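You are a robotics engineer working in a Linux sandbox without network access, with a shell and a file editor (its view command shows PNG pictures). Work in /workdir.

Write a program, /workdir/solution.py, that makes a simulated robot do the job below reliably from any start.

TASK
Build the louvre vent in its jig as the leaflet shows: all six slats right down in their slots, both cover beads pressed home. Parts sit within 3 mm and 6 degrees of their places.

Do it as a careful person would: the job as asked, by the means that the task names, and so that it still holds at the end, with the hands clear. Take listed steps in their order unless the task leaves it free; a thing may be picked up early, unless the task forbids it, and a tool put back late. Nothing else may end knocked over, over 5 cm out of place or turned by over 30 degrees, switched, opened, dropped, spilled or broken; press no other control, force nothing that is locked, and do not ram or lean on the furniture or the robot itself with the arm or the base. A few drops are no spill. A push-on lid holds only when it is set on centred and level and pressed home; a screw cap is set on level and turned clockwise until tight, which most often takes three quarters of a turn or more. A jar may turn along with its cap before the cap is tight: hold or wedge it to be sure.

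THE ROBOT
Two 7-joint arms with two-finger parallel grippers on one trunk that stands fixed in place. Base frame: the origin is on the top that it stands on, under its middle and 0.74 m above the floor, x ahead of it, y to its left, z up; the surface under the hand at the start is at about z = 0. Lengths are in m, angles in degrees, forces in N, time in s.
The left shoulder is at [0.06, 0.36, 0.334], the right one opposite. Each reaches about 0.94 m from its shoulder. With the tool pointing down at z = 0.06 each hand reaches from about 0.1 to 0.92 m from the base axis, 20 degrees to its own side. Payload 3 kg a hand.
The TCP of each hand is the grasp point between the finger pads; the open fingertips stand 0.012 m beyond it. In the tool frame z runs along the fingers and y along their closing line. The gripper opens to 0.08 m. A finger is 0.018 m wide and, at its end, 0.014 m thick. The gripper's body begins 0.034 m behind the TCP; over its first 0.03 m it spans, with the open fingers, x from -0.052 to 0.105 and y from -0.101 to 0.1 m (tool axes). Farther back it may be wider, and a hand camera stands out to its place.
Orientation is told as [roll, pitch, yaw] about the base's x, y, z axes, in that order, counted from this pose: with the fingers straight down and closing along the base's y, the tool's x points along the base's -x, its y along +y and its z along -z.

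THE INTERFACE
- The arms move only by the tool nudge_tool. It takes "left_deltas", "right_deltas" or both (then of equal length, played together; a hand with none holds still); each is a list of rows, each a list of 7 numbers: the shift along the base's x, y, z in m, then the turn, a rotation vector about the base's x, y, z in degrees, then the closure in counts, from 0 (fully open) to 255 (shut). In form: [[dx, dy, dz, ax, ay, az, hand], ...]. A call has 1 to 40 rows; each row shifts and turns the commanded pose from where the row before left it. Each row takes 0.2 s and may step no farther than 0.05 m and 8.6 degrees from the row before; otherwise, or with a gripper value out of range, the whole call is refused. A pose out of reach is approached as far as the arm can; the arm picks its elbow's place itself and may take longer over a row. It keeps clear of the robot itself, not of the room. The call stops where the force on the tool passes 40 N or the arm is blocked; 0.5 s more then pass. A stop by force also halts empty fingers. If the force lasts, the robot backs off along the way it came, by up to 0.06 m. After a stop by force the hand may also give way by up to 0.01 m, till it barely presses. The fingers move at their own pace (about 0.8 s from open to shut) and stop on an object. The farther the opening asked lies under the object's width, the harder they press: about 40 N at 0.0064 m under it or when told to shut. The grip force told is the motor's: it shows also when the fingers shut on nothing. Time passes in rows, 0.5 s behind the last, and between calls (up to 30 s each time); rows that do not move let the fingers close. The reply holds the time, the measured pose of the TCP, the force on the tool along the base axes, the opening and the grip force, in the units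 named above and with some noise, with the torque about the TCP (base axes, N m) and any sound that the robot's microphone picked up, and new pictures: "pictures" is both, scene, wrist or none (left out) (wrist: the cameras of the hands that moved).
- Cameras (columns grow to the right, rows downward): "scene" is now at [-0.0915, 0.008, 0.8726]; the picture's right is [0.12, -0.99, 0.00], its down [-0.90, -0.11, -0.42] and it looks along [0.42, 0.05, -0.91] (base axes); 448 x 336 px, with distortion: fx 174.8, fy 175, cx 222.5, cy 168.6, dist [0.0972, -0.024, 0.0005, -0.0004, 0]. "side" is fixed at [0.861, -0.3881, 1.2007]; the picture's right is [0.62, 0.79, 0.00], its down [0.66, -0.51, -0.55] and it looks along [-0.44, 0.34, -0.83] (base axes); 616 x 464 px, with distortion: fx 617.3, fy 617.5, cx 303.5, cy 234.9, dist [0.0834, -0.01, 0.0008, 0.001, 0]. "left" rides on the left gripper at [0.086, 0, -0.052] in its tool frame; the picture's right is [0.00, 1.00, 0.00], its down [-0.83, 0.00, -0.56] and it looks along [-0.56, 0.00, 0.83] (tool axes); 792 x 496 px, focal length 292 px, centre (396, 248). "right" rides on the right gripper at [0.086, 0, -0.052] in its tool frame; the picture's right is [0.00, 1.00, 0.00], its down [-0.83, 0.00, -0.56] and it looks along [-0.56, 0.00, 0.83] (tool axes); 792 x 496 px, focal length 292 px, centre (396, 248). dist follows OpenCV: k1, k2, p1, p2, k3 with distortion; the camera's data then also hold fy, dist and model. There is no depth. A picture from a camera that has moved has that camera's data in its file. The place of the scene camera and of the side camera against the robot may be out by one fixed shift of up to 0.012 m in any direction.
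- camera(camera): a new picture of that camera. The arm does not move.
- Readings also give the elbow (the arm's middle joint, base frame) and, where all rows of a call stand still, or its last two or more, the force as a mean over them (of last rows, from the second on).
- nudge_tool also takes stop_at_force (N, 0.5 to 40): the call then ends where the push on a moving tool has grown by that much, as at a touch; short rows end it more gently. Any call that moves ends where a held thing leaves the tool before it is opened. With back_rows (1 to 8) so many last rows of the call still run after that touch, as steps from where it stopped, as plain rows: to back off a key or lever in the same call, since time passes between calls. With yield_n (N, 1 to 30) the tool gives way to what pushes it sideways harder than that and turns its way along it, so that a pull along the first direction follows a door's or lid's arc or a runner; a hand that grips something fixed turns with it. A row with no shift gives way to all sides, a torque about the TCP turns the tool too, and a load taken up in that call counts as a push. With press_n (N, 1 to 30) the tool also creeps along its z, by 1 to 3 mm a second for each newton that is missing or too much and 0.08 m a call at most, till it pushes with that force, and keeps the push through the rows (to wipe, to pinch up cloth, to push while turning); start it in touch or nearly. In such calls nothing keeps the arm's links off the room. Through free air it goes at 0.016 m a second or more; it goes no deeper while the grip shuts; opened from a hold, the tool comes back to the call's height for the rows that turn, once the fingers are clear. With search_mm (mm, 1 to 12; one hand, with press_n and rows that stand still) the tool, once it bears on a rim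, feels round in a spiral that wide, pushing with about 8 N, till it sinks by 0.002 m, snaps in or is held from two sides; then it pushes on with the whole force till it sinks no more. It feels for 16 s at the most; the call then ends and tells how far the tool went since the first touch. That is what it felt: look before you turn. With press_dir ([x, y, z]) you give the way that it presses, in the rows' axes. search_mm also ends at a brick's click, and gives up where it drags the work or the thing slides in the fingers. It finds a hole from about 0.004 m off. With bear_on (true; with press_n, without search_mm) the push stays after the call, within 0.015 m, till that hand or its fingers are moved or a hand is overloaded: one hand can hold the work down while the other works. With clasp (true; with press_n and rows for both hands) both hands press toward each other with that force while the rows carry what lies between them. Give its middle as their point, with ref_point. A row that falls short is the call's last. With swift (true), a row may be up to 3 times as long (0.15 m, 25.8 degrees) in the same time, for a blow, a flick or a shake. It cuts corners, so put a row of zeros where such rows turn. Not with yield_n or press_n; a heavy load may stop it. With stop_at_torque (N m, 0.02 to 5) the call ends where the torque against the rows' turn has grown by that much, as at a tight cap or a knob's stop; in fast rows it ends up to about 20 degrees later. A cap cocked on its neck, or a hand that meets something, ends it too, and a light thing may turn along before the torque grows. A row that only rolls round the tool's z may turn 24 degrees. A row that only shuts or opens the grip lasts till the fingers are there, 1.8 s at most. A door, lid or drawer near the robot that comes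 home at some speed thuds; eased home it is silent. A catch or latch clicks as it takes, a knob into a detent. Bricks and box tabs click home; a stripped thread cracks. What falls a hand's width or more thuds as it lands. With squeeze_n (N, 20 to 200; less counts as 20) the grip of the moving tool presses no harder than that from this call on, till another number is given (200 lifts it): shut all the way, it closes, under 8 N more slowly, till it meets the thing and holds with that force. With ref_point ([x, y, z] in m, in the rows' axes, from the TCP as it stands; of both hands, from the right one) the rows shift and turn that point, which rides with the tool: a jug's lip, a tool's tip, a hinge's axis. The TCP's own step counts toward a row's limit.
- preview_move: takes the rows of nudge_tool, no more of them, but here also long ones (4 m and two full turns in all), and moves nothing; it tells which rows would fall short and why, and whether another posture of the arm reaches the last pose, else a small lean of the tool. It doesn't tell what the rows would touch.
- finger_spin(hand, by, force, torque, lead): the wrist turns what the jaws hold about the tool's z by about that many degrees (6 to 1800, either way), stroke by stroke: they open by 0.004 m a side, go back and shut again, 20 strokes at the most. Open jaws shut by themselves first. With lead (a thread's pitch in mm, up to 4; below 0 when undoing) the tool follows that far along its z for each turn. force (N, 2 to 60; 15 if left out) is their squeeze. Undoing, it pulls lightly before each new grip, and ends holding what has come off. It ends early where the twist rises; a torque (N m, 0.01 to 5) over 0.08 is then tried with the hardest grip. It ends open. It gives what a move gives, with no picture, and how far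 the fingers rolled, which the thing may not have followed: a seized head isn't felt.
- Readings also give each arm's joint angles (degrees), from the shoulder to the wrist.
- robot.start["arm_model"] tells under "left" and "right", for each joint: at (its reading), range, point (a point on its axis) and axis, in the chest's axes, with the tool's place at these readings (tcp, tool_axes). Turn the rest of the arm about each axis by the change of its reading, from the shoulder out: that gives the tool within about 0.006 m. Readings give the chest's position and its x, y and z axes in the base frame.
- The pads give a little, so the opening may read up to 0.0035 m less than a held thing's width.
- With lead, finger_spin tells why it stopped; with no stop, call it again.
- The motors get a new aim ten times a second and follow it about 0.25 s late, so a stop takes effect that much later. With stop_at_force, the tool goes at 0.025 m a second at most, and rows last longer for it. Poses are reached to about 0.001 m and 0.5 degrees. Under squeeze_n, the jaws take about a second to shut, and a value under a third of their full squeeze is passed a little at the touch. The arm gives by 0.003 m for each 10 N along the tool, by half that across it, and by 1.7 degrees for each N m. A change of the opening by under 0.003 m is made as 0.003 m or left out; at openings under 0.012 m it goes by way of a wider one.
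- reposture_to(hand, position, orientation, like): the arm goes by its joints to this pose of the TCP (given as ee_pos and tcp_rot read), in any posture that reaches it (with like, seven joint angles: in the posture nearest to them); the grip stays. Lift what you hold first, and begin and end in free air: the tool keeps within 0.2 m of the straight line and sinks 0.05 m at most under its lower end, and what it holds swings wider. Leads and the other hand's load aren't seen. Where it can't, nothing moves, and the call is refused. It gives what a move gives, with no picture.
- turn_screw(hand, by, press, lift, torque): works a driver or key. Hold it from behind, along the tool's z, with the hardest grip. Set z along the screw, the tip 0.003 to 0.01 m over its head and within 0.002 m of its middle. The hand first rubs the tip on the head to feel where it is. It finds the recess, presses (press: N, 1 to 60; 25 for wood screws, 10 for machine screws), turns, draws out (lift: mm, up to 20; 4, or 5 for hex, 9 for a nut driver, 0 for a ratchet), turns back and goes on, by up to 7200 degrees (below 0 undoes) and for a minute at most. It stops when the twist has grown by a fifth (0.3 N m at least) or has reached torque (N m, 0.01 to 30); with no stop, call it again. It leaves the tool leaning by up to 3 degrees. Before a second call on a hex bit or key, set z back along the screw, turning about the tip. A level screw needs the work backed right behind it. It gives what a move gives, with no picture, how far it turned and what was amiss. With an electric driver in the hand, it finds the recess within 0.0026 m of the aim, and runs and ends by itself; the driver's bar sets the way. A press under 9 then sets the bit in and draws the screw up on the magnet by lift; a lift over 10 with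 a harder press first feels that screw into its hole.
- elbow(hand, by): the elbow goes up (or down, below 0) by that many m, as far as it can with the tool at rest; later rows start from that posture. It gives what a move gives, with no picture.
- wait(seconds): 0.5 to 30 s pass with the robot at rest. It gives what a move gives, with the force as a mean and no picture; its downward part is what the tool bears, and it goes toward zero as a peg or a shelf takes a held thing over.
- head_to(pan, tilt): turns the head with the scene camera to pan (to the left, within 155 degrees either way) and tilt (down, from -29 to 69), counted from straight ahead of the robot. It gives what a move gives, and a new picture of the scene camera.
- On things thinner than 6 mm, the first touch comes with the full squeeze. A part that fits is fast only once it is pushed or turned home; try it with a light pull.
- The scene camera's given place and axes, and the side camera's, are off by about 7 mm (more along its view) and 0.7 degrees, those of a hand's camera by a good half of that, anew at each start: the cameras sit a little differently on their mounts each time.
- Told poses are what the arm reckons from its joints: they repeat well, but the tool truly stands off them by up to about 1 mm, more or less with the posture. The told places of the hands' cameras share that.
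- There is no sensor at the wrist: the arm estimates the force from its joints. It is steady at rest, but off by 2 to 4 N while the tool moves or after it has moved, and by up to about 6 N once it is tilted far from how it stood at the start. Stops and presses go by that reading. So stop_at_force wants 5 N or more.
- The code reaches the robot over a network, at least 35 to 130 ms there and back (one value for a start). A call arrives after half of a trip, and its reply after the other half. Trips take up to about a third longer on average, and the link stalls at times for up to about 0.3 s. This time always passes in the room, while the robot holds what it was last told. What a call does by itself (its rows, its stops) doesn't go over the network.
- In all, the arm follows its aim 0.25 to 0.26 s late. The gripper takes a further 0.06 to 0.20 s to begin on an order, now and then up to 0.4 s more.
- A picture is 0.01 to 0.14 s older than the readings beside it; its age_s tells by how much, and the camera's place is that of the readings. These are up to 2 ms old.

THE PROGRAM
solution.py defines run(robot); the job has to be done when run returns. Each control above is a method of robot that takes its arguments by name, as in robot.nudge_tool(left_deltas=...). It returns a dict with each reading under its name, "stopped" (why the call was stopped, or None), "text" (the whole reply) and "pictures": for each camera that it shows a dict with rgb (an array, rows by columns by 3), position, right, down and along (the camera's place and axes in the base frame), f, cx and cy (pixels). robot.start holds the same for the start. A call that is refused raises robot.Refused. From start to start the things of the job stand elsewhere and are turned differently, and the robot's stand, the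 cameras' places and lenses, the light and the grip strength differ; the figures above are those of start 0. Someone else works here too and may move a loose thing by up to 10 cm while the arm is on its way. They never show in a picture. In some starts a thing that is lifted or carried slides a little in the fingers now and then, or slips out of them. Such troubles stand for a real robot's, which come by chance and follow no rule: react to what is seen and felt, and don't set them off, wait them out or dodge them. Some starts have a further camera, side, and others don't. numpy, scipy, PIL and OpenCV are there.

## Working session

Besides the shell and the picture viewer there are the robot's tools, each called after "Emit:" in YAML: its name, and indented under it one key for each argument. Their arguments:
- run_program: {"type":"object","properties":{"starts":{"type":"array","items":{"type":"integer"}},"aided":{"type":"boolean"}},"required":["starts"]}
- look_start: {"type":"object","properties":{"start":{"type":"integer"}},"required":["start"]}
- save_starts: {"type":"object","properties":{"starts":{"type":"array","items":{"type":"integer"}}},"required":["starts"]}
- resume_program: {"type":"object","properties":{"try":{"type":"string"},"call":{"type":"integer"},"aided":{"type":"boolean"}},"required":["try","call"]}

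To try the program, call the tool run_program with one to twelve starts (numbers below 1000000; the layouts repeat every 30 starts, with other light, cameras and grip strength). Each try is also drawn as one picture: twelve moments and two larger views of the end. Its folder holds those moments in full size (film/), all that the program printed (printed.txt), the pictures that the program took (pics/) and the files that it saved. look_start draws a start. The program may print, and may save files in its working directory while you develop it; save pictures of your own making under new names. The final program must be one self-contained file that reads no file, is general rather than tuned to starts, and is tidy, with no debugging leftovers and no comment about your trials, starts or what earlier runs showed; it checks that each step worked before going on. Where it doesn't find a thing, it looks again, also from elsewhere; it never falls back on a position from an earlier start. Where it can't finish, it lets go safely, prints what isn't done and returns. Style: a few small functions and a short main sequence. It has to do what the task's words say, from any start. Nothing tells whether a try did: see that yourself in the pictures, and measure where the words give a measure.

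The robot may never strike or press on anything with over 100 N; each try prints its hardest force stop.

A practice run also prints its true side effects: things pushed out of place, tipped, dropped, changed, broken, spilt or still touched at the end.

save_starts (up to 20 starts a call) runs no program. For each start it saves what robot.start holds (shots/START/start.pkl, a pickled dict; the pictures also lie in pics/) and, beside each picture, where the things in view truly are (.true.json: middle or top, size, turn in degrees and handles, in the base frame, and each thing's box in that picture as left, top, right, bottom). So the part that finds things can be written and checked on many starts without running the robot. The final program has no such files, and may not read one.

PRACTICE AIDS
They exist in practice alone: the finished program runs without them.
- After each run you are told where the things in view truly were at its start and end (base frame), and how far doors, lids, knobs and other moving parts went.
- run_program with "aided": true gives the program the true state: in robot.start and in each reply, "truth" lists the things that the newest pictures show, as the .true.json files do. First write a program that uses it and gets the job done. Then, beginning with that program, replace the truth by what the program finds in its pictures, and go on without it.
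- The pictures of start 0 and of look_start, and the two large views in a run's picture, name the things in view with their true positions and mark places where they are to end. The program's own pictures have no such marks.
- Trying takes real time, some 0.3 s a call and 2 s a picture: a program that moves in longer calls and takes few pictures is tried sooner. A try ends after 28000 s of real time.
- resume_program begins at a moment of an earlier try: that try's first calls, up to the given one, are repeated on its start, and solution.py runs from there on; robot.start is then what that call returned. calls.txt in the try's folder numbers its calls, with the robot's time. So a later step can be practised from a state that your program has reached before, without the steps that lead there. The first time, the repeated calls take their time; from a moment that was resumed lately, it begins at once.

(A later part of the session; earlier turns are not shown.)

```bash
cd /workdir; ls; ls dev runs; cat solution.py
```

```text
dev
pics
runs
shots
solution.py
start0
dev:
fit.png
fit.py
kin.py
leaf.png
lib.py
m_scene.png
m_side.png
mont.py
pr.sh
rail.png
t.png
tile.py
v.py

runs:
002_start1
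004_start0
005_start0
006_start0
007_start1
008_start1
009_start13
009_start14
009_start2
009_start28
009_start3
009_start7
import numpy as np, pickle, json
from scipy.spatial.transform import Rotation as Rot
R0=np.diag([-1.,1.,-1.])
np.set_printoptions(suppress=True,linewidth=200)
def rpy(r=0,p=0,y=0): return Rot.from_euler('xyz',[r,p,y],degrees=True)
class Arm:
    def __init__(s,robot,side):
        s.robot=robot; s.side=side; s.last=robot.start; s.grip=0; s.read(robot.start)
    def read(s,o):
        s.last=o; s.p=np.array(o[s.side+'_ee_pos'],float); s.r=rpy(*o[s.side+'_tcp_rot'])
    def rows(s,p,r,step=0.04,turn=8.0,grip=None):
        if grip is not None: s.grip=grip
        d=np.array(p,float)-s.p; w=(r*s.r.inv()).as_rotvec(degrees=True)
        n=int(max(1,np.ceil(np.linalg.norm(d)/step),np.ceil(np.linalg.norm(w)/turn)))
        return [[*map(float,d/n),*map(float,w/n),s.grip]]*n
    def go(s,p,r=None,step=0.04,turn=8.0,grip=None,hold=0,tag='',**kw):
        r=s.r if r is None else r
        rows=s.rows(p,r,step,turn,grip)+[[0,0,0,0,0,0,s.grip]]*hold
        o=s.robot.nudge_tool(**{s.side+'_deltas':rows},**kw); s.read(o)
        e=(s.p-p)*1000
        print(s.side[0],tag,'t',o['time_s'],np.round(p,4),'err',e.round(1),(s.r*r.inv()).as_rotvec(degrees=True).round(1),'F',o[s.side+'_ft_force'],'op',o[s.side+'_opening'],o[s.side+'_grip_force'],np.round(o[s.side+'_joint angles']).astype(int),o['stopped'] or '', o.get('sound') or '', 'SHORT' if np.linalg.norm(e)>4 and not o['stopped'] else '')
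        return o
    def fine(s,p,r=None,**kw):
        r=s.r if r is None else r
        s.go(p,r,step=0.02)
        return s.go(p,r,hold=1,**kw)
    def cam_at(s,c,r,**kw):
        p=np.array(c)-r.apply(R0@np.array([0.086,0,-0.052]))
        return s.go(p,r,hold=2,pictures='wrist',**kw)
def tr(o,name='louvre slat',near=None,arm=None):
    for t in o.get('truth',[]):
        if t['name']==name and (near is None or np.linalg.norm(np.array(t['centre'][:2])-near[:2])<0.03): 
            print('   TRUE',t['centre'],t['yaw'],t['tilt'],t['foot_top_z'],'' if arm is None else ('in hand',(arm.r.inv().apply(t['centre']-arm.p)*1000).round(1)))
def run(robot):
    L=Arm(robot,'left'); R=Arm(robot,'right')
    b=[t['centre'] for t in robot.start['truth'] if t['name']=='cover bead']
    fx,fy=b[0][0],(b[0][1]+b[1][1])/2
    L.go([0.45,0.42,0.35]); R.go([0.45,-0.42,0.35])
    P=rpy(0,17,0)
    def park(A,sg):
        A.go([0.36,A.p[1],0.2]); A.go([0.42,sg*0.42,0.3],P)
    for A,sg,ks in ((R,-1,(0,1,2)),(L,1,(3,4,5))):
        A.go([0.40,fy,0.33],P,grip=0)
        A.cam_at([fx,fy,0.40],rpy(0,34,0))
        A.cam_at([fx,fy,0.22],rpy(0,34,0))
        A.go([fx+0.02,fy,0.16],rpy(0,20,-sg*70),hold=2,pictures='wrist')
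        A.go([fx,fy-0.03,0.14],rpy(30,0,0)*P,hold=2,pictures='wrist')
        for j,k in enumerate(ks):
            sy=fy+sg*(0.195+0.05*j); th=31
            A.go([fx,sy,0.13],P,grip=180,hold=1,pictures='wrist')
            A.fine([fx,sy,0.066],P)
            o=A.go(A.p,grip=255,pictures='wrist',tag='grip'); tr(o,near=A.p,arm=A)
            o=A.go([fx,sy,0.125],step=0.02,hold=2,pictures='wrist',tag='lifted'); tr(o,near=A.p,arm=A)
            t=np.radians(th); u=np.array([0,np.sin(t),-np.cos(t)]); n=np.array([0,np.cos(t),np.sin(t)]); d=np.array([0,1,-1])/2**.5
            tip=np.array([fx,fy+0.0567-0.029*k+0.00467,0.056])
            l=0.0015+(0.0066-0.006*np.cos(np.radians(45-th)))/np.sin(np.radians(45-th))
            end=tip-0.003*n+l*u-0.043*u
            pre=end-0.016*d+np.array([0,1,1])/2**.5*0.0003
            r=rpy(th,0,0)*P
            A.go(pre+[0,0,0.03],r)
            o=A.fine(pre,r,pictures='wrist',tag='pre'); tr(o,near=tip,arm=A)
            if np.linalg.norm(A.p-pre)>0.004: return
            o=A.go(end,r,step=0.001,stop_at_force=6,tag='in')
            o=A.go(A.p,grip=190)
            o=A.go(A.p-0.03*u,step=0.01,hold=2,pictures='wrist',tag='off'); tr(o,near=tip)
            A.go(A.p+[0,0,0.02])
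        park(A,sg)
    for A,sg in ((L,1),(R,-1)):
        by=fy+sg*0.37; pit=rpy(0,25,0)
        A.go([0.36,by,0.2],pit,grip=80)
        A.go([fx-0.02,by,0.11],pit,hold=1,pictures='wrist')
        A.fine([fx-0.02,by,0.0457],pit)
        o=A.go(A.p,grip=255,pictures='wrist',tag='grip'); tr(o,'cover bead',near=A.p,arm=A)
        o=A.go([fx-0.02,by,0.11],step=0.02,hold=2,pictures='wrist',tag='lifted'); tr(o,'cover bead',near=A.p,arm=A)
        r=rpy(0,25,-sg*90); c=np.array([fx+sg*0.074,fy,0.056])
        end=c+[0,sg*0.02,0.0457-0.033]
        A.go([fx,fy+sg*0.1,0.13],pit)
        A.go(end+[0,0,0.05],r)
        o=A.fine(end+[0,0,0.016],r,pictures='wrist',tag='pre'); tr(o,'cover bead',near=c,arm=A)
        if np.linalg.norm(A.p-end)>0.02: return
        o=A.go(end+[0,0,0.003],r,step=0.001,stop_at_force=12,pictures='wrist',tag='in'); tr(o,'cover bead',near=c,arm=A)
        o=A.go(A.p,grip=100)
        o=A.go(A.p+[0,0,0.04],hold=2,pictures='wrist',tag='off'); tr(o,'cover bead',near=c)
        r=rpy(0,0,-sg*90)
        for dy in (0.07,-0.07):
            A.go(c+[0,dy,0.04],r,grip=255,hold=2)
            o=A.go(c+[0,dy,0.010],r,step=0.001,stop_at_force=28,pictures='wrist',tag='press'); tr(o,'cover bead')
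            A.go(c+[0,dy,0.04],r)
        A.go(A.p+[0,0,0.08])
        A.go([fx+0.03,fy,0.2],P)
        A.cam_at([fx,fy,0.22],rpy(0,34,0))
        park(A,sg)
```

```bash
cd /workdir/dev; cat v.py fit.py kin.py tile.py pr.sh
```

```text
import cv2,json,numpy as np
def load(path):
    c=json.load(open(path+'.json')); c={k:(np.array(v) if isinstance(v,list) else v) for k,v in c.items()}
    c['rgb']=cv2.imread(path+'.png')[...,::-1].copy(); return c
def proj(c,P):
    d=np.asarray(P,float)-c['position']; x=d@c['right']; y=d@c['down']; z=d@c['along']
    x=x/z;y=y/z
    if 'dist' in c:
        k1,k2,p1,p2,k3=c['dist']; r=x*x+y*y; g=1+k1*r+k2*r*r+k3*r**3
        x,y=x*g+2*p1*x*y+p2*(r+2*x*x), y*g+p1*(r+2*y*y)+2*p2*x*y
    return np.stack([c['cx']+c['f']*x,c['cy']+c.get('fy',c['f'])*y],-1)
def back(c,uv,axis=2,val=0.056):
    uv=np.asarray(uv,float)
    d=c['along']+((uv[...,:1]-c['cx'])*c['right']+(uv[...,1:]-c['cy'])*c['down'])/c['f']
    t=(val-c['position'][axis])/d[...,axis]
    return c['position']+d*t[...,None]
def ortho(c,o,u,v,w,h,res):
    a,b=np.meshgrid(np.arange(int(w/res))*res,np.arange(int(h/res))*res)
    P=np.array(o)+a[...,None]*np.array(u)+b[...,None]*np.array(v)
    m=proj(c,P).astype(np.float32)
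    return cv2.remap(c['rgb'],m[...,0],m[...,1],cv2.INTER_CUBIC)
def save(n,im): cv2.imwrite(n,np.ascontiguousarray(im[...,::-1]))
import numpy as np, cv2
from v import *
from scipy.spatial.transform import Rotation as Rot
from scipy.optimize import least_squares
from scipy.ndimage import map_coordinates
def model(g):
    hx,hy,ix,iy,sd,s0,sp,sw,hox,hoy,hr=g
    P=[];N=[]
    def line(a,b,n,k):
        for t in (np.arange(k)+0.5)/k: P.append([a[0]+t*(b[0]-a[0]),a[1]+t*(b[1]-a[1]),0]); N.append([*n,0])
    for s in (-1,1):
        line((s*hx,-hy+.004),(s*hx,hy-.004),(s,0),30)
        line((-hx+.004,s*hy),(hx-.004,s*hy),(0,s),24)
        line((-ix+.004,s*iy),(ix-.004,s*iy),(0,-s),16)
        for k in range(6):
            y=s0+k*sp
            line((s*(ix+sd),y-sw/4),(s*(ix+sd),y+sw/4),(-s,0),2)
            line((s*(ix+.0015),y+sw/2),(s*(ix+sd-.0015),y+sw/2),(0,-1),2)
            line((s*(ix+.0015),y-sw/2),(s*(ix+sd-.0015),y-sw/2),(0,1),2)
            line((s*ix,y+sw/2+.002),(s*ix,y+sp-sw/2-.002),(-s,0),3)
        for t in (-1,1):
            for a in np.arange(10)*np.pi/5:
                P.append([s*hox+hr*np.cos(a),t*hoy+hr*np.sin(a),0]); N.append([-np.cos(a),-np.sin(a),0])
    return np.array(P),np.array(N)
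def camfix(c,e):
    R=np.stack([c['right'],c['down'],c['along']],1); R=Rot.from_matrix(R).as_matrix()
    R2=R@Rot.from_rotvec(e[3:6]).as_matrix()
    d=dict(c); d['position']=c['position']+R@e[:3]; d['right'],d['down'],d['along']=R2.T
    return d
def hits(im,uv,n,reach):
    s=np.arange(-reach-2,reach+2.01,0.5); t=np.stack([-n[:,1],n[:,0]],1)
    pr=0
    for k in (-1,0,1):
        q=uv[:,None]+s[None,:,None]*n[:,None]+k*t[:,None]
        pr=pr+map_coordinates(im,[q[...,1],q[...,0]],order=1,cval=np.nan)/3
    g=pr[:,:-2]-pr[:,2:]; s=s[1:-1]
    ok=np.isfinite(g).all(1); g=np.nan_to_num(g)
    i=np.argmax(g[:,1:-1],1)+1; r=np.arange(len(i))
    a,b,c=g[r,i-1],g[r,i],g[r,i+1]
    off=s[i]+0.25*(a-c)/np.minimum(a-2*b+c,-1e-9)
    return uv+off[:,None]*n, ok&(b>4)&(b>=a)&(b>=c)
if __name__=='__main__':
    cams=[load(f'../runs/004_start0/pics/{n}_left') for n in ('003','005','006','007','009','010','011')]+[load(f'../runs/005_start0/pics/{n}_left') for n in ('006','009','012','015','018')]
    ims=[cv2.GaussianBlur(c['rgb'][...,0].astype(np.float32),(0,0),0.7) for c in cams]
    g=np.array([.089,.118,.059,.099,.007,-.0885,.029,.0094,.074,.085,.003])
    x=np.r_[g[2:],0,0,np.zeros(6),np.zeros(6*len(cams))]
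    x[11]=-0.0035
    def pr(x,i):
        P,N=model(np.r_[.089,.118,x[:9]]); P=P+[.31,.07,.056]
        c=camfix(camfix(cams[i],x[11:17]),x[17+6*i:23+6*i])
        uv=proj(c,P); T=np.cross(N,[0,0,1]); t=proj(c,P+1e-4*T)-uv; n=np.stack([t[:,1],-t[:,0]],1); n/=np.linalg.norm(n,axis=1)[:,None]
        n*=np.sign(((proj(c,P+1e-4*N)-uv)*n).sum(1))[:,None]
        return uv+x[9:11],n
    for reach in (8,5,3,2,2):
        H=[]
        for i in range(len(cams)):
            uv,n=pr(x,i); h,ok=hits(ims[i],uv,n,reach); H.append((h,n,ok))
        def res(x):
            r=[((pr(x,i)[0]-h)*n).sum(1)[ok] for i,(h,n,ok) in enumerate(H)]
            return np.concatenate(r+[x[17:]/np.tile([.0005]*3+[.002]*3,len(cams))*0.3,x[9:11]*0.3])
        s=least_squares(res,x,loss='soft_l1',f_scale=0.3,x_scale=np.r_[[.001]*9,1,1,[.001]*(len(x)-11)],max_nfev=8); x=s.x
        print(reach,np.median(abs(s.fun)),(x[:9]*1000).round(2),x[9:11].round(2),(x[11:14]*1000).round(2),np.degrees(x[14:17]).round(2))
    print((x[17:].reshape(-1,6)*[1000,1000,1000,57.3,57.3,57.3]).round(2))
    out=[]
    for i in (3,9):
        im=cv2.resize(cams[i]['rgb'],None,fx=2,fy=2,interpolation=cv2.INTER_CUBIC)
        uv,n=pr(x,i)
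        for p,ok in zip(uv,H[i][2]): cv2.circle(im,tuple(((p+.5)*2-.5).round().astype(int)),1,(0,255,0) if ok else (255,0,0),-1)
        out.append(im)
    save('fit.png',np.vstack(out))
import numpy as np,pickle
from scipy.spatial.transform import Rotation as Rot
from scipy.optimize import least_squares
np.set_printoptions(suppress=True,linewidth=200,precision=3)
S=pickle.load(open('/workdir/shots/1/start.pkl','rb'))
R0=np.diag([-1.,1.,-1.])
def fk(side,q):
    m=S['arm_model'][side]; R=np.eye(3); t=np.array([0,0,.334]); pts=[]
    for a,p,d in zip(m['axis'],m['point'],np.radians(np.array(q)-m['at'])):
        p=np.array(p); pts.append(R@p+t)
        r=Rot.from_rotvec(np.array(a)*d).as_matrix(); t=t+R@(p-r@p); R=R@r
    return R@m['tcp']+t, R@np.array(m['tool_axes']).T@R0, np.array(pts)
def ik(side,p,r,q0,fix=None):
    lo,hi=np.array(S['arm_model'][side]['range']).T
    def f(q):
        a,b,_=fk(side,q); return np.r_[(a-p)*1000,Rot.from_matrix(b@r.as_matrix().T).as_rotvec(degrees=True)*5,(q-q0)*0.002, [] if fix is None else [(q[fix[0]]-fix[1])]]
    s=least_squares(f,np.clip(q0,lo+1,hi-1),bounds=(lo,hi)); return s.x,np.linalg.norm(s.fun[:6])
if __name__=='__main__':
    for q in ([-46,-50,106,129,37,67,32],[-54,-24,99,171,78,25,-31],[-67,-36,128,120,14,66,51],[-20,-12,41,166,20,24,3]):
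        p,R,pts=fk('left',q); print(q,p,'elbow',pts[3],'wrist',pts[5])
    for tgt in ([.31,.265,.067],[.31,.365,.067],[.31,.365,.12],[.31,.415,.067]):
      print(tgt)
      for sg in (1,-1):
        q=np.array([-54*sg,-24,99*sg,171,78*sg,25,-31*sg])
        for q5 in (30,45,60,75,90,105):
            q,e=ik('left',np.array(tgt),Rot.identity(),q,(4,sg*q5)); pts=fk('left',q)[2]
            print('  ',q.round(),round(e,1),'elbow',pts[3],'wrist',pts[5])
import sys,cv2,numpy as np
out=sys.argv[1]; n=int(sys.argv[2]); sc=float(sys.argv[3]); ims=[]
for f in sys.argv[4:]:
    im=cv2.imread(f); im=cv2.resize(im,(int(792*sc),int(496*sc)),interpolation=cv2.INTER_AREA if sc<1 else cv2.INTER_CUBIC); cv2.putText(im,f.split('/')[-1][:-4],(5,20),0,0.6,(0,255,255),2); ims.append(im)
while len(ims)%n: ims.append(ims[0]*0)
cv2.imwrite(out,np.vstack([np.hstack(ims[i:i+n]) for i in range(0,len(ims),n)]))
#!/bin/bash
sed -e 's/stopped in row/row/; s/the force on the tool changed by as much as was asked.*got/TOUCH/; s/.size.: \[[^]]*\], //' $1/printed.txt | cut -c1-${2:-230}
```

```bash
cd /workdir; dev/pr.sh runs/009_start7 200 | grep -v "^r  t\|^l  t" | head -120
```

```text
r grip t 24.1 [ 0.31   -0.0746  0.0663] err [ 0.5 -0.5  0. ] [ 0.1 -0.4 -0. ] F [0.8, 1.2, 0.4] op 0.005 30.9 [ 20  12  24 151  13  30  32]   
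   TRUE [0.31, -0.075, 0.043] -90.0 1 [0.023, 0.063] ('in hand', array([  6.3,   0.1, -22.4]))
r lifted t 25.7 [ 0.31  -0.075  0.125] err [-0.4  0.4 -0.2] [0. 0. 0.] F [0.4, 0.5, -0.9] op 0.005 31.0 [ 19   1  26 152  18  41  30]   
   TRUE [0.309, -0.075, 0.101] -90.0 1 [0.081, 0.122] ('in hand', array([  6.3,  -0.4, -22.9]))
r pre t 29.3 [0.31   0.148  0.0988] err [0.3 0.1 0. ] [-0.1 -0.   0.1] F [-0.3, 1.5, 0.6] op 0.005 31.1 [ 22  30  39 130  49  17   4]   
   TRUE [0.31, 0.16, 0.079] -90.0 31 [0.06, 0.098] ('in hand', array([  6.5,   0.1, -22.2]))
r in t 33.1 [0.31   0.1591 0.0873] err [-0.3 -0.3  0.2] [0.2 0.  0.1] F [1.0, 0.7, 1.3] op 0.005 31.0 [ 23  32  39 128  49  16   4]   
r off t 35.6 [0.3097 0.1433 0.1132] err [0.7 0.2 0.2] [-0.  -0.  -0.1] F [-0.4, 2.7, -0.1] op 0.0202 0.1 [ 21  27  40 131  50  19   4]   
   TRUE [0.31, 0.194, 0.039] -90.0 46 [0.023, 0.055] 
r grip t 41.9 [ 0.3104 -0.1246  0.066 ] err [ 0.1 -0.2  1.4] [ 0.   0.  -0.5] F [-0.5, 0.2, 0.8] op 0.005 30.6 [ 13   9  26 157  14  29  27]   
   TRUE [0.31, -0.125, 0.043] -90.0 0 [0.023, 0.063] ('in hand', array([  6.7,  -0.2, -23.5]))
r lifted t 43.5 [ 0.31  -0.125  0.125] err [-0.7 -0.7 -0.6] [-0.  -0.  -0.1] F [1.0, -0.6, -1.3] op 0.005 30.8 [ 13  -4  28 157  20  41  24]   
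   TRUE [0.309, -0.126, 0.1] -90.0 0 [0.08, 0.12] ('in hand', array([  6.8,  -0.3, -23.4]))
r pre t 47.3 [0.31   0.119  0.0988] err [-0.6  0.5  0.1] [-0.  -0.1  0.2] F [0.1, 1.0, 1.5] op 0.005 30.9 [ 19  27  41 134  54  18  -2]   
   TRUE [0.309, 0.132, 0.078] -90.0 31 [0.059, 0.097] ('in hand', array([  6.7,  -0. , -23.4]))
r in t 51.1 [0.31   0.1301 0.0873] err [-0.5 -0.2  0.6] [-0.  -0.1 -0.2] F [0.3, -0.7, 0.8] op 0.005 31.1 [ 20  30  40 132  54  16  -1]   
r off t 53.5 [0.3095 0.1144 0.1136] err [-0.1  0.3 -1.2] [0. 0. 0.] F [0.7, 2.1, 0.5] op 0.0202 0.2 [ 18  24  42 135  54  20   0]   
   TRUE [0.31, 0.165, 0.039] -90.0 46 [0.023, 0.055] 
r grip t 59.9 [ 0.3109 -0.1752  0.0662] err [0.1 0.  0. ] [-0.  -0.1 -0. ] F [-0.9, 0.2, -0.1] op 0.005 31.0 [  5   6  28 161  14  29  20]   
   TRUE [0.31, -0.175, 0.043] -90.0 1 [0.023, 0.063] ('in hand', array([  5.9,   0.2, -22.5]))
r lifted t 61.4 [ 0.31  -0.175  0.125] err [-0.6  0.5  0. ] [0.  0.1 0. ] F [1.1, 1.5, -2.0] op 0.005 31.1 [  6  -9  29 162  21  42  17]   
   TRUE [0.308, -0.174, 0.102] -90.0 1 [0.082, 0.122] ('in hand', array([  5.5,   0.5, -22.4]))
r pre t 65.3 [0.31   0.09   0.0988] err [0.  0.6 0.6] [-0.2  0.2  0.2] F [0.1, 0.6, -0.8] op 0.005 30.2 [ 16  24  42 137  58  20  -6]   
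   TRUE [0.309, 0.102, 0.08] -90.0 31 [0.061, 0.098] ('in hand', array([  5.7,  -0.2, -21.8]))
r in t 69.2 [0.31   0.1011 0.0873] err [-0.1 -0.8 -0.1] [ 0.4 -0.3 -0.2] F [0.0, 0.9, 0.9] op 0.005 30.9 [ 17  27  42 136  59  17  -8]   
r off t 71.7 [0.3099 0.0848 0.1129] err [0.  0.2 0.2] [0. 0. 0.] F [0.7, 2.1, 0.6] op 0.0202 0.0 [ 14  20  43 139  60  21  -7]   
   TRUE [0.309, 0.136, 0.039] -90.0 46 [0.023, 0.055] 
l grip t 94.8 [0.3094 0.3157 0.066 ] err [-0.1  0.2  0.9] [ 0.  -0.  -0.5] F [0.0, -0.1, 1.0] op 0.005 31.0 [  6  -1   4 170   6  28   3]   
   TRUE [0.31, 0.315, 0.043] -90.0 1 [0.023, 0.063] ('in hand', array([  7.6,  -0.8, -22.7]))
l lifted t 96.3 [0.31  0.315 0.125] err [-0.3 -0.1 -0.4] [0. 0. 0.] F [2.6, -1.9, -1.3] op 0.005 31.0 [  6 -16   4 171   6  42   4]   
   TRUE [0.31, 0.315, 0.101] -90.0 1 [0.081, 0.121] ('in hand', array([  7.1,   0.2, -22.5]))
l pre t 100.3 [0.31   0.061  0.0988] err [ 0.1  0.6 -0.1] [-0.1  0.2 -0. ] F [1.0, -1.7, 0.9] op 0.005 30.9 [ 24  19  27 133 -13  66  67]   
   TRUE [0.311, 0.074, 0.078] -90.0 30 [0.059, 0.097] ('in hand', array([  8. ,  -0. , -22.8]))
l in t 103.2 [0.31   0.0721 0.0873] err [-0.1 -4.7  5.7] [-0.1 -0.1 -0.2] F [2.4, -0.1, 0.7] op 0.005 30.7 [ 24  20  26 134 -14  64  67] row 11 (left hand): TOUCH  
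l off t 105.6 [0.3097 0.0516 0.1198] err [ 0.3 -0.2 -0.4] [0. 0. 0.] F [2.0, -0.1, 0.9] op 0.0202 0.1 [ 25  18  28 131 -12  69  67]   
   TRUE [0.31, 0.107, 0.039] -90.0 46 [0.023, 0.055] 
l grip t 112.0 [0.3103 0.3649 0.0657] err [0.  0.1 0. ] [-0.5 -0.1 -0.1] F [1.5, 0.8, 1.5] op 0.005 30.7 [  0  -1  -1 171   0  27  -1]   
   TRUE [0.31, 0.365, 0.043] -90.0 0 [0.023, 0.063] ('in hand', array([  6.3,   0.1, -21.8]))
l lifted t 113.5 [0.31  0.365 0.125] err [-0.1  0.1  0.2] [-0.1  0.   0. ] F [1.3, -0.8, 0.9] op 0.005 30.8 [  0 -17  -1 172   0  42  -1]   
   TRUE [0.31, 0.365, 0.103] -90.0 0 [0.083, 0.123] ('in hand', array([  6.5,   0. , -21.2]))
l pre t 117.8 [0.31   0.032  0.0988] err [-0.1  0.4 -0.3] [-0.2  0.2  0.1] F [0.7, -0.6, 1.5] op 0.005 31.1 [ 26  23  28 128 -13  68  69]   
   TRUE [0.31, 0.045, 0.078] -90.0 31 [0.059, 0.096] ('in hand', array([  7.2,   0.3, -23. ]))
l in t 121.5 [0.31   0.0431 0.0873] err [ 0.1 -0.2  0.5] [ 0.2  0.1 -0.1] F [2.2, -2.7, 0.7] op 0.005 31.0 [ 26  23  27 129 -14  66  69]   
l off t 124.4 [0.3101 0.0274 0.1134] err [-0.4 -0.  -0.4] [0. 0. 0.] F [1.4, 0.8, 1.1] op 0.0202 0.1 [ 26  21  28 127 -13  70  69]   
   TRUE [0.31, 0.078, 0.039] -90.0 46 [0.023, 0.055] 
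l grip t 131.4 [0.3109 0.4148 0.066 ] err [0. 0. 0.] [0. 0. 0.] F [3.3, -0.7, 0.9] op 0.005 31.0 [ -6  -1  -6 170  -7  27  -5]   
   TRUE [0.31, 0.415, 0.043] -90.0 0 [0.023, 0.063] ('in hand', array([  5.7,   0.3, -22.3]))
l lifted t 133.0 [0.31  0.415 0.125] err [-0.3 -0.5  0.1] [ 0.   0.1 -0. ] F [1.8, -1.2, -1.7] op 0.005 31.2 [ -6 -16  -6 171  -7  42  -6]   
   TRUE [0.309, 0.415, 0.102] -90.0 0 [0.082, 0.122] ('in hand', array([  5.9,   0.6, -22.3]))
l pre t 137.6 [0.31   0.003  0.0988] err [-0.1  0.1  0.6] [-0.1 -0.2 -0.1] F [1.4, 0.9, 0.7] op 0.005 31.0 [ 29  26  28 123 -14  70  71]   
   TRUE [0.309, 0.015, 0.08] -90.0 31 [0.061, 0.099] ('in hand', array([  5.7,   0.2, -22.1]))
l in t 140.8 [0.31   0.0141 0.0873] err [ 1.  -4.5  4.1] [ 0.3  0.2 -0. ] F [2.7, -0.6, 1.8] op 0.005 30.7 [ 28  26  27 123 -14  69  71] row 13 (left hand): TOUCH  
l off t 143.3 [ 0.3097 -0.006   0.117 ] err [ 0.7 -0.4  0.1] [0. 0. 0.] F [1.1, -1.1, 1.4] op 0.0202 0.1 [ 29  25  28 121 -12  73  71]   
   TRUE [0.31, 0.049, 0.039] -90.0 46 [0.023, 0.055] 
l grip t 155.9 [0.2895 0.4895 0.0462] err [-0.1  0.   0.2] [-0.   0.2  0. ] F [2.6, 0.6, -1.2] op 0.0294 31.1 [-10   8 -15 164 -16  33 -10]   
   TRUE [0.31, 0.49, 0.033] 0.0 0 [0.023, 0.044] ('in hand', array([24.3,  0.4, -3.4]))
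l lifted t 157.6 [0.29 0.49 0.11] err [ 0.1 -0.2 -0.8] [-0.   0.1 -0. ] F [1.8, 0.5, 0.2] op 0.0294 30.8 [-10  -7 -15 165 -17  47 -11]   
   TRUE [0.311, 0.49, 0.096] 0.0 0 [0.086, 0.107] ('in hand', array([24.5,  0.1, -3.1]))
l pre t 164.4 [0.384  0.14   0.0847] err [-0.4  0.3 -0.3] [ 0.   0.1 -0.3] F [1.6, -0.1, 0.6] op 0.0294 30.7 [ 25  12  14 145 -32  45 -24]   
   TRUE [0.384, 0.12, 0.071] -90.0 0 [0.061, 0.082] ('in hand', array([24.1,  0.5, -3.6]))
l in t 167.6 [0.384  0.14   0.0717] err [ 0.2 -0.4  0.2] [ 0.1 -0.3  0.3] F [1.3, -0.4, 2.7] op 0.0294 31.5 [ 25  14  14 145 -34  43 -21]   
   TRUE [0.384, 0.119, 0.059] -90.0 0 [0.049, 0.069] ('in hand', array([24.1, -0.4, -2.9]))
l off t 169.6 [0.3842 0.1396 0.1119] err [-0.6  0.6  0. ] [-0.   0.1  0. ] F [1.0, -0.8, 1.6] op 0.0484 0.0 [ 24   7  16 146 -29  48 -26]   
   TRUE [0.384, 0.119, 0.058] -90.0 0 [0.048, 0.068] 
l press t 177.1 [0.384 0.19  0.066] err [ 0.4  0.4 13.4] [-0.1  0.2  0.2] F [2.2, -0.5, 1.4] op 0.0 24.3 [ 14   5  12 162  -4  14 -60] row 26 (left hand): TOUCH  
   TRUE [0.31, -0.25, 0.033] 0.0 0 [0.023, 0.043] 
   TRUE [0.384, 0.12, 0.057] -90.0 0 [0.047, 0.067] 
l press t 185.6 [0.384 0.05  0.066] err [ 0.2 -0.5 13.4] [ 0.1  0.2 -0.2] F [0.3, 1.9, 2.6] op 0.0 24.1 [ 25  15  16 146 -12  20 -38] row 27 (left hand): TOUCH  
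   TRUE [0.31, -0.25, 0.033] 0.0 0 [0.023, 0.043] 
   TRUE [0.384, 0.119, 0.057] -90.0 0 [0.047, 0.067] 
r grip t 202.6 [ 0.2901 -0.2503  0.0457] err [0. 0. 0.] [0. 0. 0.] F [-0.6, 0.7, 0.2] op 0.0294 31.0 [ -5   8  26 165  11  32  11]   
   TRUE [0.31, -0.25, 0.033] 0.0 0 [0.023, 0.043] ('in hand', array([23.4,  0.3, -3.1]))
r lifted t 204.0 [ 0.29 -0.25  0.11] err [-0.5  0.7 -0.1] [0. 0. 0.] F [1.3, 0.2, -0.8] op 0.0 24.5 [ -4  -9  27 166  19  47   6] row 6 (right hand): the held thing left the tool; the commanded pose i
   TRUE [0.3, -0.251, 0.033] 1.0 0 [0.023, 0.043] ('in hand', array([ 41.9,  -1.9, -65.3]))
r pre t 210.8 [0.236  0.1    0.0847] err [-0.2  0.6  0.1] [-0.   0.   0.1] F [-0.1, -1.1, 0.1] op 0.0 24.6 [ 32  34  40 118 -32  65   4]   
r in t 214.2 [0.236  0.1    0.0717] err [0.2 0.  0.3] [-0.   0.   0.1] F [-0.3, -0.4, 2.1] op 0.0 23.9 [ 33  35  40 118 -33  64   4]   
r off t 216.6 [0.2367 0.1005 0.1121] err [-0.4  0.1 -0.3] [0. 0. 0.] F [-0.1, -0.5, -0.7] op 0.0486 0.0 [ 31  30  42 119 -29  67   2]   
r press t 225.3 [0.236 0.19  0.066] err [ 0.2 -0.4  2.2] [-0.  -0.2  0. ] F [-1.8, -4.4, 13.0] op 0.0 24.0 [ 33  38  38 118 -40  37   9]   
   TRUE [0.3, -0.251, 0.033] 1.0 0 [0.023, 0.043] 
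   TRUE [0.384, 0.119, 0.057] -90.0 0 [0.047, 0.067] 
r press t 234.4 [0.236 0.05  0.066] err [ 0.  -0.3  2.3] [0. 0. 0.] F [-1.9, -3.2, 10.2] op 0.0 24.4 [ 18  22  42 145 -40  23   5]   
   TRUE [0.3, -0.251, 0.033] 1.0 0 [0.023, 0.043] 
   TRUE [0.384, 0.119, 0.057] -90.0 0 [0.047, 0.067] 
```

```bash
cd /workdir; dev/pr.sh runs/009_start28 200 | grep -v "^r  t\|^l  t" | head -120
```

```text
r grip t 21.6 [ 0.3099 -0.2746  0.0662] err [-0.1 -0.1 -0.1] [-0.   0.  -0.1] F [-1.5, 0.1, 0.4] op 0.0051 31.7 [ -2   0  20 169  11  28   8]   
   TRUE [0.31, -0.275, 0.043] -90.0 0 [0.023, 0.063] ('in hand', array([  6.9,  -0.3, -22. ]))
r lifted t 23.2 [ 0.31  -0.275  0.125] err [ 0.   0.2 -0.8] [-0.   0.1  0.1] F [-1.7, 0.2, -1.6] op 0.0051 31.9 [  0 -15  20 169  15  42   5]   
   TRUE [0.31, -0.275, 0.101] -90.0 0 [0.081, 0.121] ('in hand', array([  6.8,  -0.2, -22.2]))
r pre t 27.1 [ 0.31   -0.052   0.0988] err [ 0.7  0.2 -0.2] [ 0.3  0.2 -0.1] F [-0.2, 0.0, -1.4] op 0.0051 31.7 [ 20   7  23 153  72  34 -27]   
   TRUE [0.311, -0.04, 0.079] -90.0 31 [0.06, 0.098] ('in hand', array([  7. ,  -0.1, -21.8]))
r in t 30.9 [ 0.31   -0.0409  0.0873] err [0.4 0.  0.5] [-0.3  0.2 -0.1] F [-1.0, -1.9, -2.2] op 0.0051 31.8 [ 21  10  24 151  72  31 -27]   
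r off t 33.6 [ 0.3107 -0.0556  0.1134] err [-0.8 -0.6 -0. ] [0. 0. 0.] F [-1.2, 0.7, -2.6] op 0.0201 0.0 [ 20   3  23 154  69  35 -24]   
   TRUE [0.311, -0.006, 0.039] -90.0 46 [0.023, 0.055] 
r grip t 40.1 [ 0.3104 -0.3247  0.0663] err [-0.8 -0.1  0. ] [ 0.5 -0.   0.1] F [-0.1, -0.3, -0.1] op 0.0051 32.1 [-10  -1  18 170   6  28   2]   
   TRUE [0.31, -0.325, 0.043] -90.0 0 [0.023, 0.063] ('in hand', array([  7.2,  -0.3, -22.2]))
r lifted t 41.7 [ 0.31  -0.325  0.125] err [ 0.4  0.1 -0.4] [0. 0. 0.] F [-0.2, -0.1, -1.6] op 0.0051 31.6 [ -8 -17  17 171  11  43  -1]   
   TRUE [0.311, -0.325, 0.102] -90.0 0 [0.082, 0.122] ('in hand', array([  7.2,  -0.2, -21.4]))
r pre t 45.8 [ 0.31   -0.081   0.0988] err [-0.7 -0.3 -0.5] [ 0.3  0.  -0.3] F [-0.6, 0.2, -3.5] op 0.0047 32.1 [ 19   4  22 156  72  35 -30]   
   TRUE [0.31, -0.067, 0.075] -90.0 31 [0.057, 0.094] ('in hand', array([  8.6,   0.1, -26. ]))
r in t 48.0 [ 0.31   -0.0699  0.0873] err [-0.4 -7.5  7.7] [ 0.1 -0.1 -0.4] F [-1.8, -0.4, -0.5] op 0.0047 32.1 [ 19   5  22 156  72  34 -30] row 7 (right hand): TOUCH  
r off t 50.6 [ 0.3096 -0.0929  0.1206] err [-0.1 -0.2 -0.1] [0. 0. 0.] F [-0.3, 1.5, -2.3] op 0.0207 0.1 [ 18  -2  21 159  68  38 -26]   
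   TRUE [0.31, -0.035, 0.039] -90.0 46 [0.023, 0.055] 
r grip t 57.5 [ 0.3101 -0.3758  0.066 ] err [0. 0. 0.] [0. 0. 0.] F [-2.1, -0.4, -0.7] op 0.0051 31.7 [-16  -1  12 171  -1  28  -2]   
   TRUE [0.31, -0.376, 0.043] -90.0 2 [0.023, 0.063] ('in hand', array([  6.6,  -0.3, -22. ]))
r lifted t 59.2 [ 0.31  -0.375  0.125] err [-0.5 -0.3  0.3] [0. 0. 0.] F [-0.5, 0.1, 0.1] op 0.0051 31.9 [-13 -17  12 172   4  42  -6]   
   TRUE [0.309, -0.375, 0.102] -90.0 2 [0.082, 0.123] ('in hand', array([  6.3,   0.2, -22.4]))
r pre t 63.4 [ 0.31   -0.11    0.0988] err [0.1 0.4 0. ] [-0.2  0.3 -0. ] F [-0.3, 0.6, -2.1] op 0.0051 32.0 [ 19   2  17 159  68  37 -31]   
   TRUE [0.31, -0.098, 0.079] -90.0 32 [0.06, 0.098] ('in hand', array([  6.7,  -0.2, -21.9]))
r in t 67.2 [ 0.31   -0.0989  0.0873] err [0.4 0.3 0.6] [0.1 0.3 0. ] F [-0.8, -2.1, -2.6] op 0.0051 31.7 [ 20   6  18 157  71  35 -33]   
r off t 69.8 [ 0.3103 -0.1141  0.1136] err [-0.3 -0.2 -0.3] [0. 0. 0.] F [-0.1, 0.9, -2.5] op 0.0201 0.1 [ 19  -2  17 160  67  39 -29]   
   TRUE [0.31, -0.063, 0.039] -90.0 46 [0.023, 0.055] 
l grip t 94.4 [0.3101 0.115  0.0663] err [0.  0.1 0. ] [0. 0. 0.] F [-0.8, -2.1, -1.5] op 0.0051 31.7 [ 29   9  13 156  18  30  25]   
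   TRUE [0.31, 0.115, 0.043] -90.0 1 [0.023, 0.063] ('in hand', array([  6.5,  -0.2, -22.4]))
l lifted t 95.5 [0.31  0.115 0.125] err [-0.3  0.3  0.3] [-0.1  0.1  0.1] F [-0.6, -1.0, -2.0] op 0.0 23.5 [ 28  -3  13 156  18  40  26] row 4 (left hand): the held thing left the tool; the commanded 
   TRUE [0.311, 0.114, 0.043] -90.0 3 [0.023, 0.063] ('in hand', array([ 24.8,  -1.4, -78.5]))
l pre t 99.8 [ 0.31   -0.139   0.0988] err [-0.1  0.5 -0.6] [ 0.  -0.3 -0.3] F [-2.4, -0.6, -1.2] op 0.0 23.6 [49 42 16 93 -8 82 73]   
l in t 103.6 [ 0.31   -0.1279  0.0873] err [ 0.2 -0.1  0.2] [-0. -0. -0.] F [-0.8, -0.9, -2.1] op 0.0 23.5 [48 41 16 95 -8 80 73]   
l off t 106.5 [ 0.3101 -0.1435  0.1131] err [-0.2  0.8 -0.1] [0. 0. 0.] F [-1.2, -2.1, -2.8] op 0.0199 0.1 [49 41 17 92 -7 84 73]   
l grip t 113.3 [0.3104 0.1648 0.0656] err [0.1 0.  1.1] [0. 0. 0.] F [-0.4, -1.4, 1.3] op 0.0051 31.7 [ 25   5  11 161  18  29  18]   
   TRUE [0.31, 0.165, 0.043] -90.0 0 [0.023, 0.063] ('in hand', array([  6.4,   0.3, -22.8]))
l lifted t 115.0 [0.31  0.165 0.125] err [-1.   0.4 -0.7] [0. 0. 0.] F [1.3, -1.4, -2.1] op 0.0051 31.7 [ 24  -7  11 162  17  41  20]   
   TRUE [0.309, 0.165, 0.101] -90.0 0 [0.081, 0.121] ('in hand', array([  6.8,  -0.3, -22.3]))
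l pre t 119.5 [ 0.31   -0.168   0.0988] err [-0.3  0.2  0.3] [-0.  -0.1  0.2] F [-1.2, -3.3, -1.7] op 0.0051 32.0 [50 46 18 85 -9 86 75]   
   TRUE [0.309, -0.155, 0.079] -90.0 31 [0.06, 0.098] ('in hand', array([  6.3,   0.6, -23. ]))
l in t 123.5 [ 0.31   -0.1569  0.0873] err [ 0.4 -0.5  0.2] [ 0.2 -0.2 -0.3] F [-0.5, -1.6, 0.6] op 0.0051 31.9 [50 46 17 87 -9 84 74]   
l off t 126.1 [ 0.3103 -0.1729  0.1129] err [-0.9 -0.  -0.2] [0. 0. 0.] F [1.2, -2.2, -0.5] op 0.0201 0.2 [51 46 18 83 -8 88 75]   
   TRUE [0.31, -0.121, 0.039] -90.0 46 [0.023, 0.055] 
l grip t 133.5 [0.3101 0.2152 0.066 ] err [0. 0. 0.] [0. 0. 0.] F [-0.2, -0.3, -0.7] op 0.0051 32.4 [ 21   3   8 165  16  28  13]   
   TRUE [0.31, 0.215, 0.043] -90.0 1 [0.023, 0.063] ('in hand', array([  6.6,  -0.2, -22. ]))
l lifted t 135.2 [0.31  0.215 0.125] err [-0.7 -0.  -0.2] [0.  0.  0.1] F [0.3, -0.9, -0.7] op 0.0051 32.5 [ 21 -11   7 166  14  41  16]   
   TRUE [0.31, 0.215, 0.102] -90.0 1 [0.082, 0.122] ('in hand', array([  7.3,   0. , -21.6]))
l pre t 141.3 [ 0.31   -0.197   0.0988] err [0.2 0.1 0. ] [-0.  -0.1  0.4] F [-1.1, -2.8, -1.4] op 0.0051 31.8 [ 84  54 -29  75  23  93  58]   
   TRUE [0.31, -0.185, 0.079] -90.0 30 [0.06, 0.098] ('in hand', array([  6.6,   0. , -22.1]))
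l in t 145.1 [ 0.31   -0.1859  0.0873] err [-0.1 -0.3  0.7] [-0.   0.4 -0.2] F [-2.1, -3.4, -0.8] op 0.0051 32.5 [ 85  54 -28  78  23  90  56]   
l off t 147.6 [ 0.3099 -0.2017  0.1125] err [-0.3  4.5 -6.9] [0. 0. 0.] F [0.1, -1.7, -0.4] op 0.0201 0.0 [ 84  54 -28  74  22  94  58]   SHORT
   TRUE [0.31, -0.15, 0.039] -90.0 46 [0.023, 0.055] 
l grip t 160.6 [0.2899 0.2902 0.0457] err [ 0.1  0.1 -0.1] [ 0.4 -0.   0. ] F [-1.4, -0.8, -0.2] op 0.0295 31.6 [ 120  -17 -116  166  -23   34   28]   
   TRUE [0.31, 0.29, 0.033] 0.0 0 [0.023, 0.043] ('in hand', array([23.4, -0.3, -3. ]))
l lifted t 162.4 [0.29 0.29 0.11] err [-0.3  0.   0. ] [ 0.1  0.  -0. ] F [0.1, -1.8, -3.1] op 0.0295 31.9 [ 74 -23 -70 168 -23  50  30]   
   TRUE [0.31, 0.29, 0.097] 0.0 0 [0.087, 0.107] ('in hand', array([23.9, -0. , -3.2]))
l pre t 171.2 [ 0.384  -0.06    0.0847] err [ 0.4 -0.6  0.5] [ 0.2 -0.3  0.2] F [-0.3, -1.8, -2.4] op 0.0295 32.0 [ 98  40 -44 114  15  58 -44]   
   TRUE [0.385, -0.08, 0.073] -90.0 0 [0.062, 0.083] ('in hand', array([22.8,  0.5, -2.8]))
l in t 174.6 [ 0.384  -0.06    0.0717] err [0.1 0.4 0. ] [0.3 0.2 0.1] F [-0.8, -1.5, -2.2] op 0.0295 31.9 [ 97  41 -43 114  16  58 -44]   
   TRUE [0.384, -0.08, 0.059] -90.0 0 [0.049, 0.069] ('in hand', array([23.9, -0.1, -2.8]))
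l off t 177.1 [ 0.3842 -0.0596  0.1113] err [ 0.2 -0.6 -0.4] [-0.2  0.  -0.1] F [1.9, -1.9, -0.5] op 0.0485 0.1 [100  37 -46 114  14  61 -44]   
   TRUE [0.384, -0.08, 0.058] -90.0 0 [0.048, 0.068] 
l press t 185.1 [ 0.384 -0.01   0.066] err [-0.4 -0.3 13.4] [-0.3 -0.   0.2] F [2.6, 0.6, 0.9] op 0.0 25.1 [ 90  24 -38 137  34  27 -65] row 28 (left hand): TOUCH  
   TRUE [0.31, -0.45, 0.033] 0.0 0 [0.023, 0.043] 
   TRUE [0.384, -0.079, 0.057] -90.0 0 [0.047, 0.067] 
l press t 194.0 [ 0.384 -0.15   0.066] err [-0.2 -0.5 13.4] [0. 0. 0.] F [0.2, 0.7, 0.5] op 0.0 25.0 [ 91  38 -34 113  33  39 -54] row 28 (left hand): TOUCH  
   TRUE [0.31, -0.45, 0.033] 0.0 0 [0.023, 0.043] 
   TRUE [0.384, -0.079, 0.057] -90.0 0 [0.047, 0.067] 
r grip t 212.0 [ 0.2903 -0.4498  0.0462] err [0. 0. 0.] [0.  0.1 0. ] F [-1.6, 1.0, -0.7] op 0.0295 32.0 [-18   6  -2 166 -14  32  -5]   
   TRUE [0.31, -0.45, 0.033] 0.0 0 [0.023, 0.043] ('in hand', array([23.4, -0.2, -3.8]))
r lifted t 213.8 [ 0.29 -0.45  0.11] err [-0.6 -1.  -0.5] [0. 0. 0.] F [-2.9, 0.5, -3.0] op 0.0295 31.4 [-17 -10  -1 168 -10  46  -9]   
   TRUE [0.309, -0.451, 0.096] 0.0 0 [0.086, 0.106] ('in hand', array([23.4, -0. , -4.1]))
r pre t 221.1 [ 0.236  -0.1     0.0847] err [0.4 0.6 0.7] [-0.   0.1  0.2] F [-3.1, 0.1, 0.0] op 0.0295 31.8 [ 25   5  34 156 -22  44 -11]   
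   TRUE [0.237, -0.08, 0.072] 90.0 0 [0.061, 0.083] ('in hand', array([23.2, -0.7, -3.9]))
r in t 224.3 [ 0.236  -0.1     0.0717] err [0.9 1.7 4.4] [-0.1  0.1  0.3] F [-2.3, -1.1, 0.4] op 0.0295 32.2 [ 26   8  33 155 -25  43  -9] row 13 (right hand): TOUCH  
   TRUE [0.237, -0.079, 0.062] 90.0 2 [0.047, 0.078] ('in hand', array([23.5, -0.2, -4.6]))
r off t 226.5 [ 0.2367 -0.0995  0.1162] err [-1.   0.3  0. ] [0. 0. 0.] F [-2.3, 1.0, -1.8] op 0.0485 0.1 [ 25  -2  36 157 -14  48 -17]   
   TRUE [0.236, -0.08, 0.058] 90.0 0 [0.048, 0.068] 
r press t 234.0 [ 0.236 -0.01   0.066] err [ 1.1  0.1 13.3] [ 0.1 -0.1  0.1] F [-2.9, -0.9, -0.3] op 0.0 25.5 [ 28  10  31 157 -18  16 -14] row 25 (right hand): TOUCH  
   TRUE [0.236, -0.08, 0.057] 90.0 0 [0.047, 0.067] 
   TRUE [0.384, -0.08, 0.057] -90.0 0 [0.047, 0.067] 
r press t 241.5 [ 0.236 -0.15   0.066] err [ 0.4  0.8 13.2] [-0.1 -0.1 -0.2] F [-2.6, 1.6, -2.1] op 0.0 0.1 [-12 -12  80 174  53  14 -75] row 20 (right hand): the force on the tool passed its limit at
   TRUE [0.236, -0.08, 0.057] 90.0 0 [0.047, 0.067] 
   TRUE [0.384, -0.08, 0.057] -90.0 0 [0.047, 0.067] 
```

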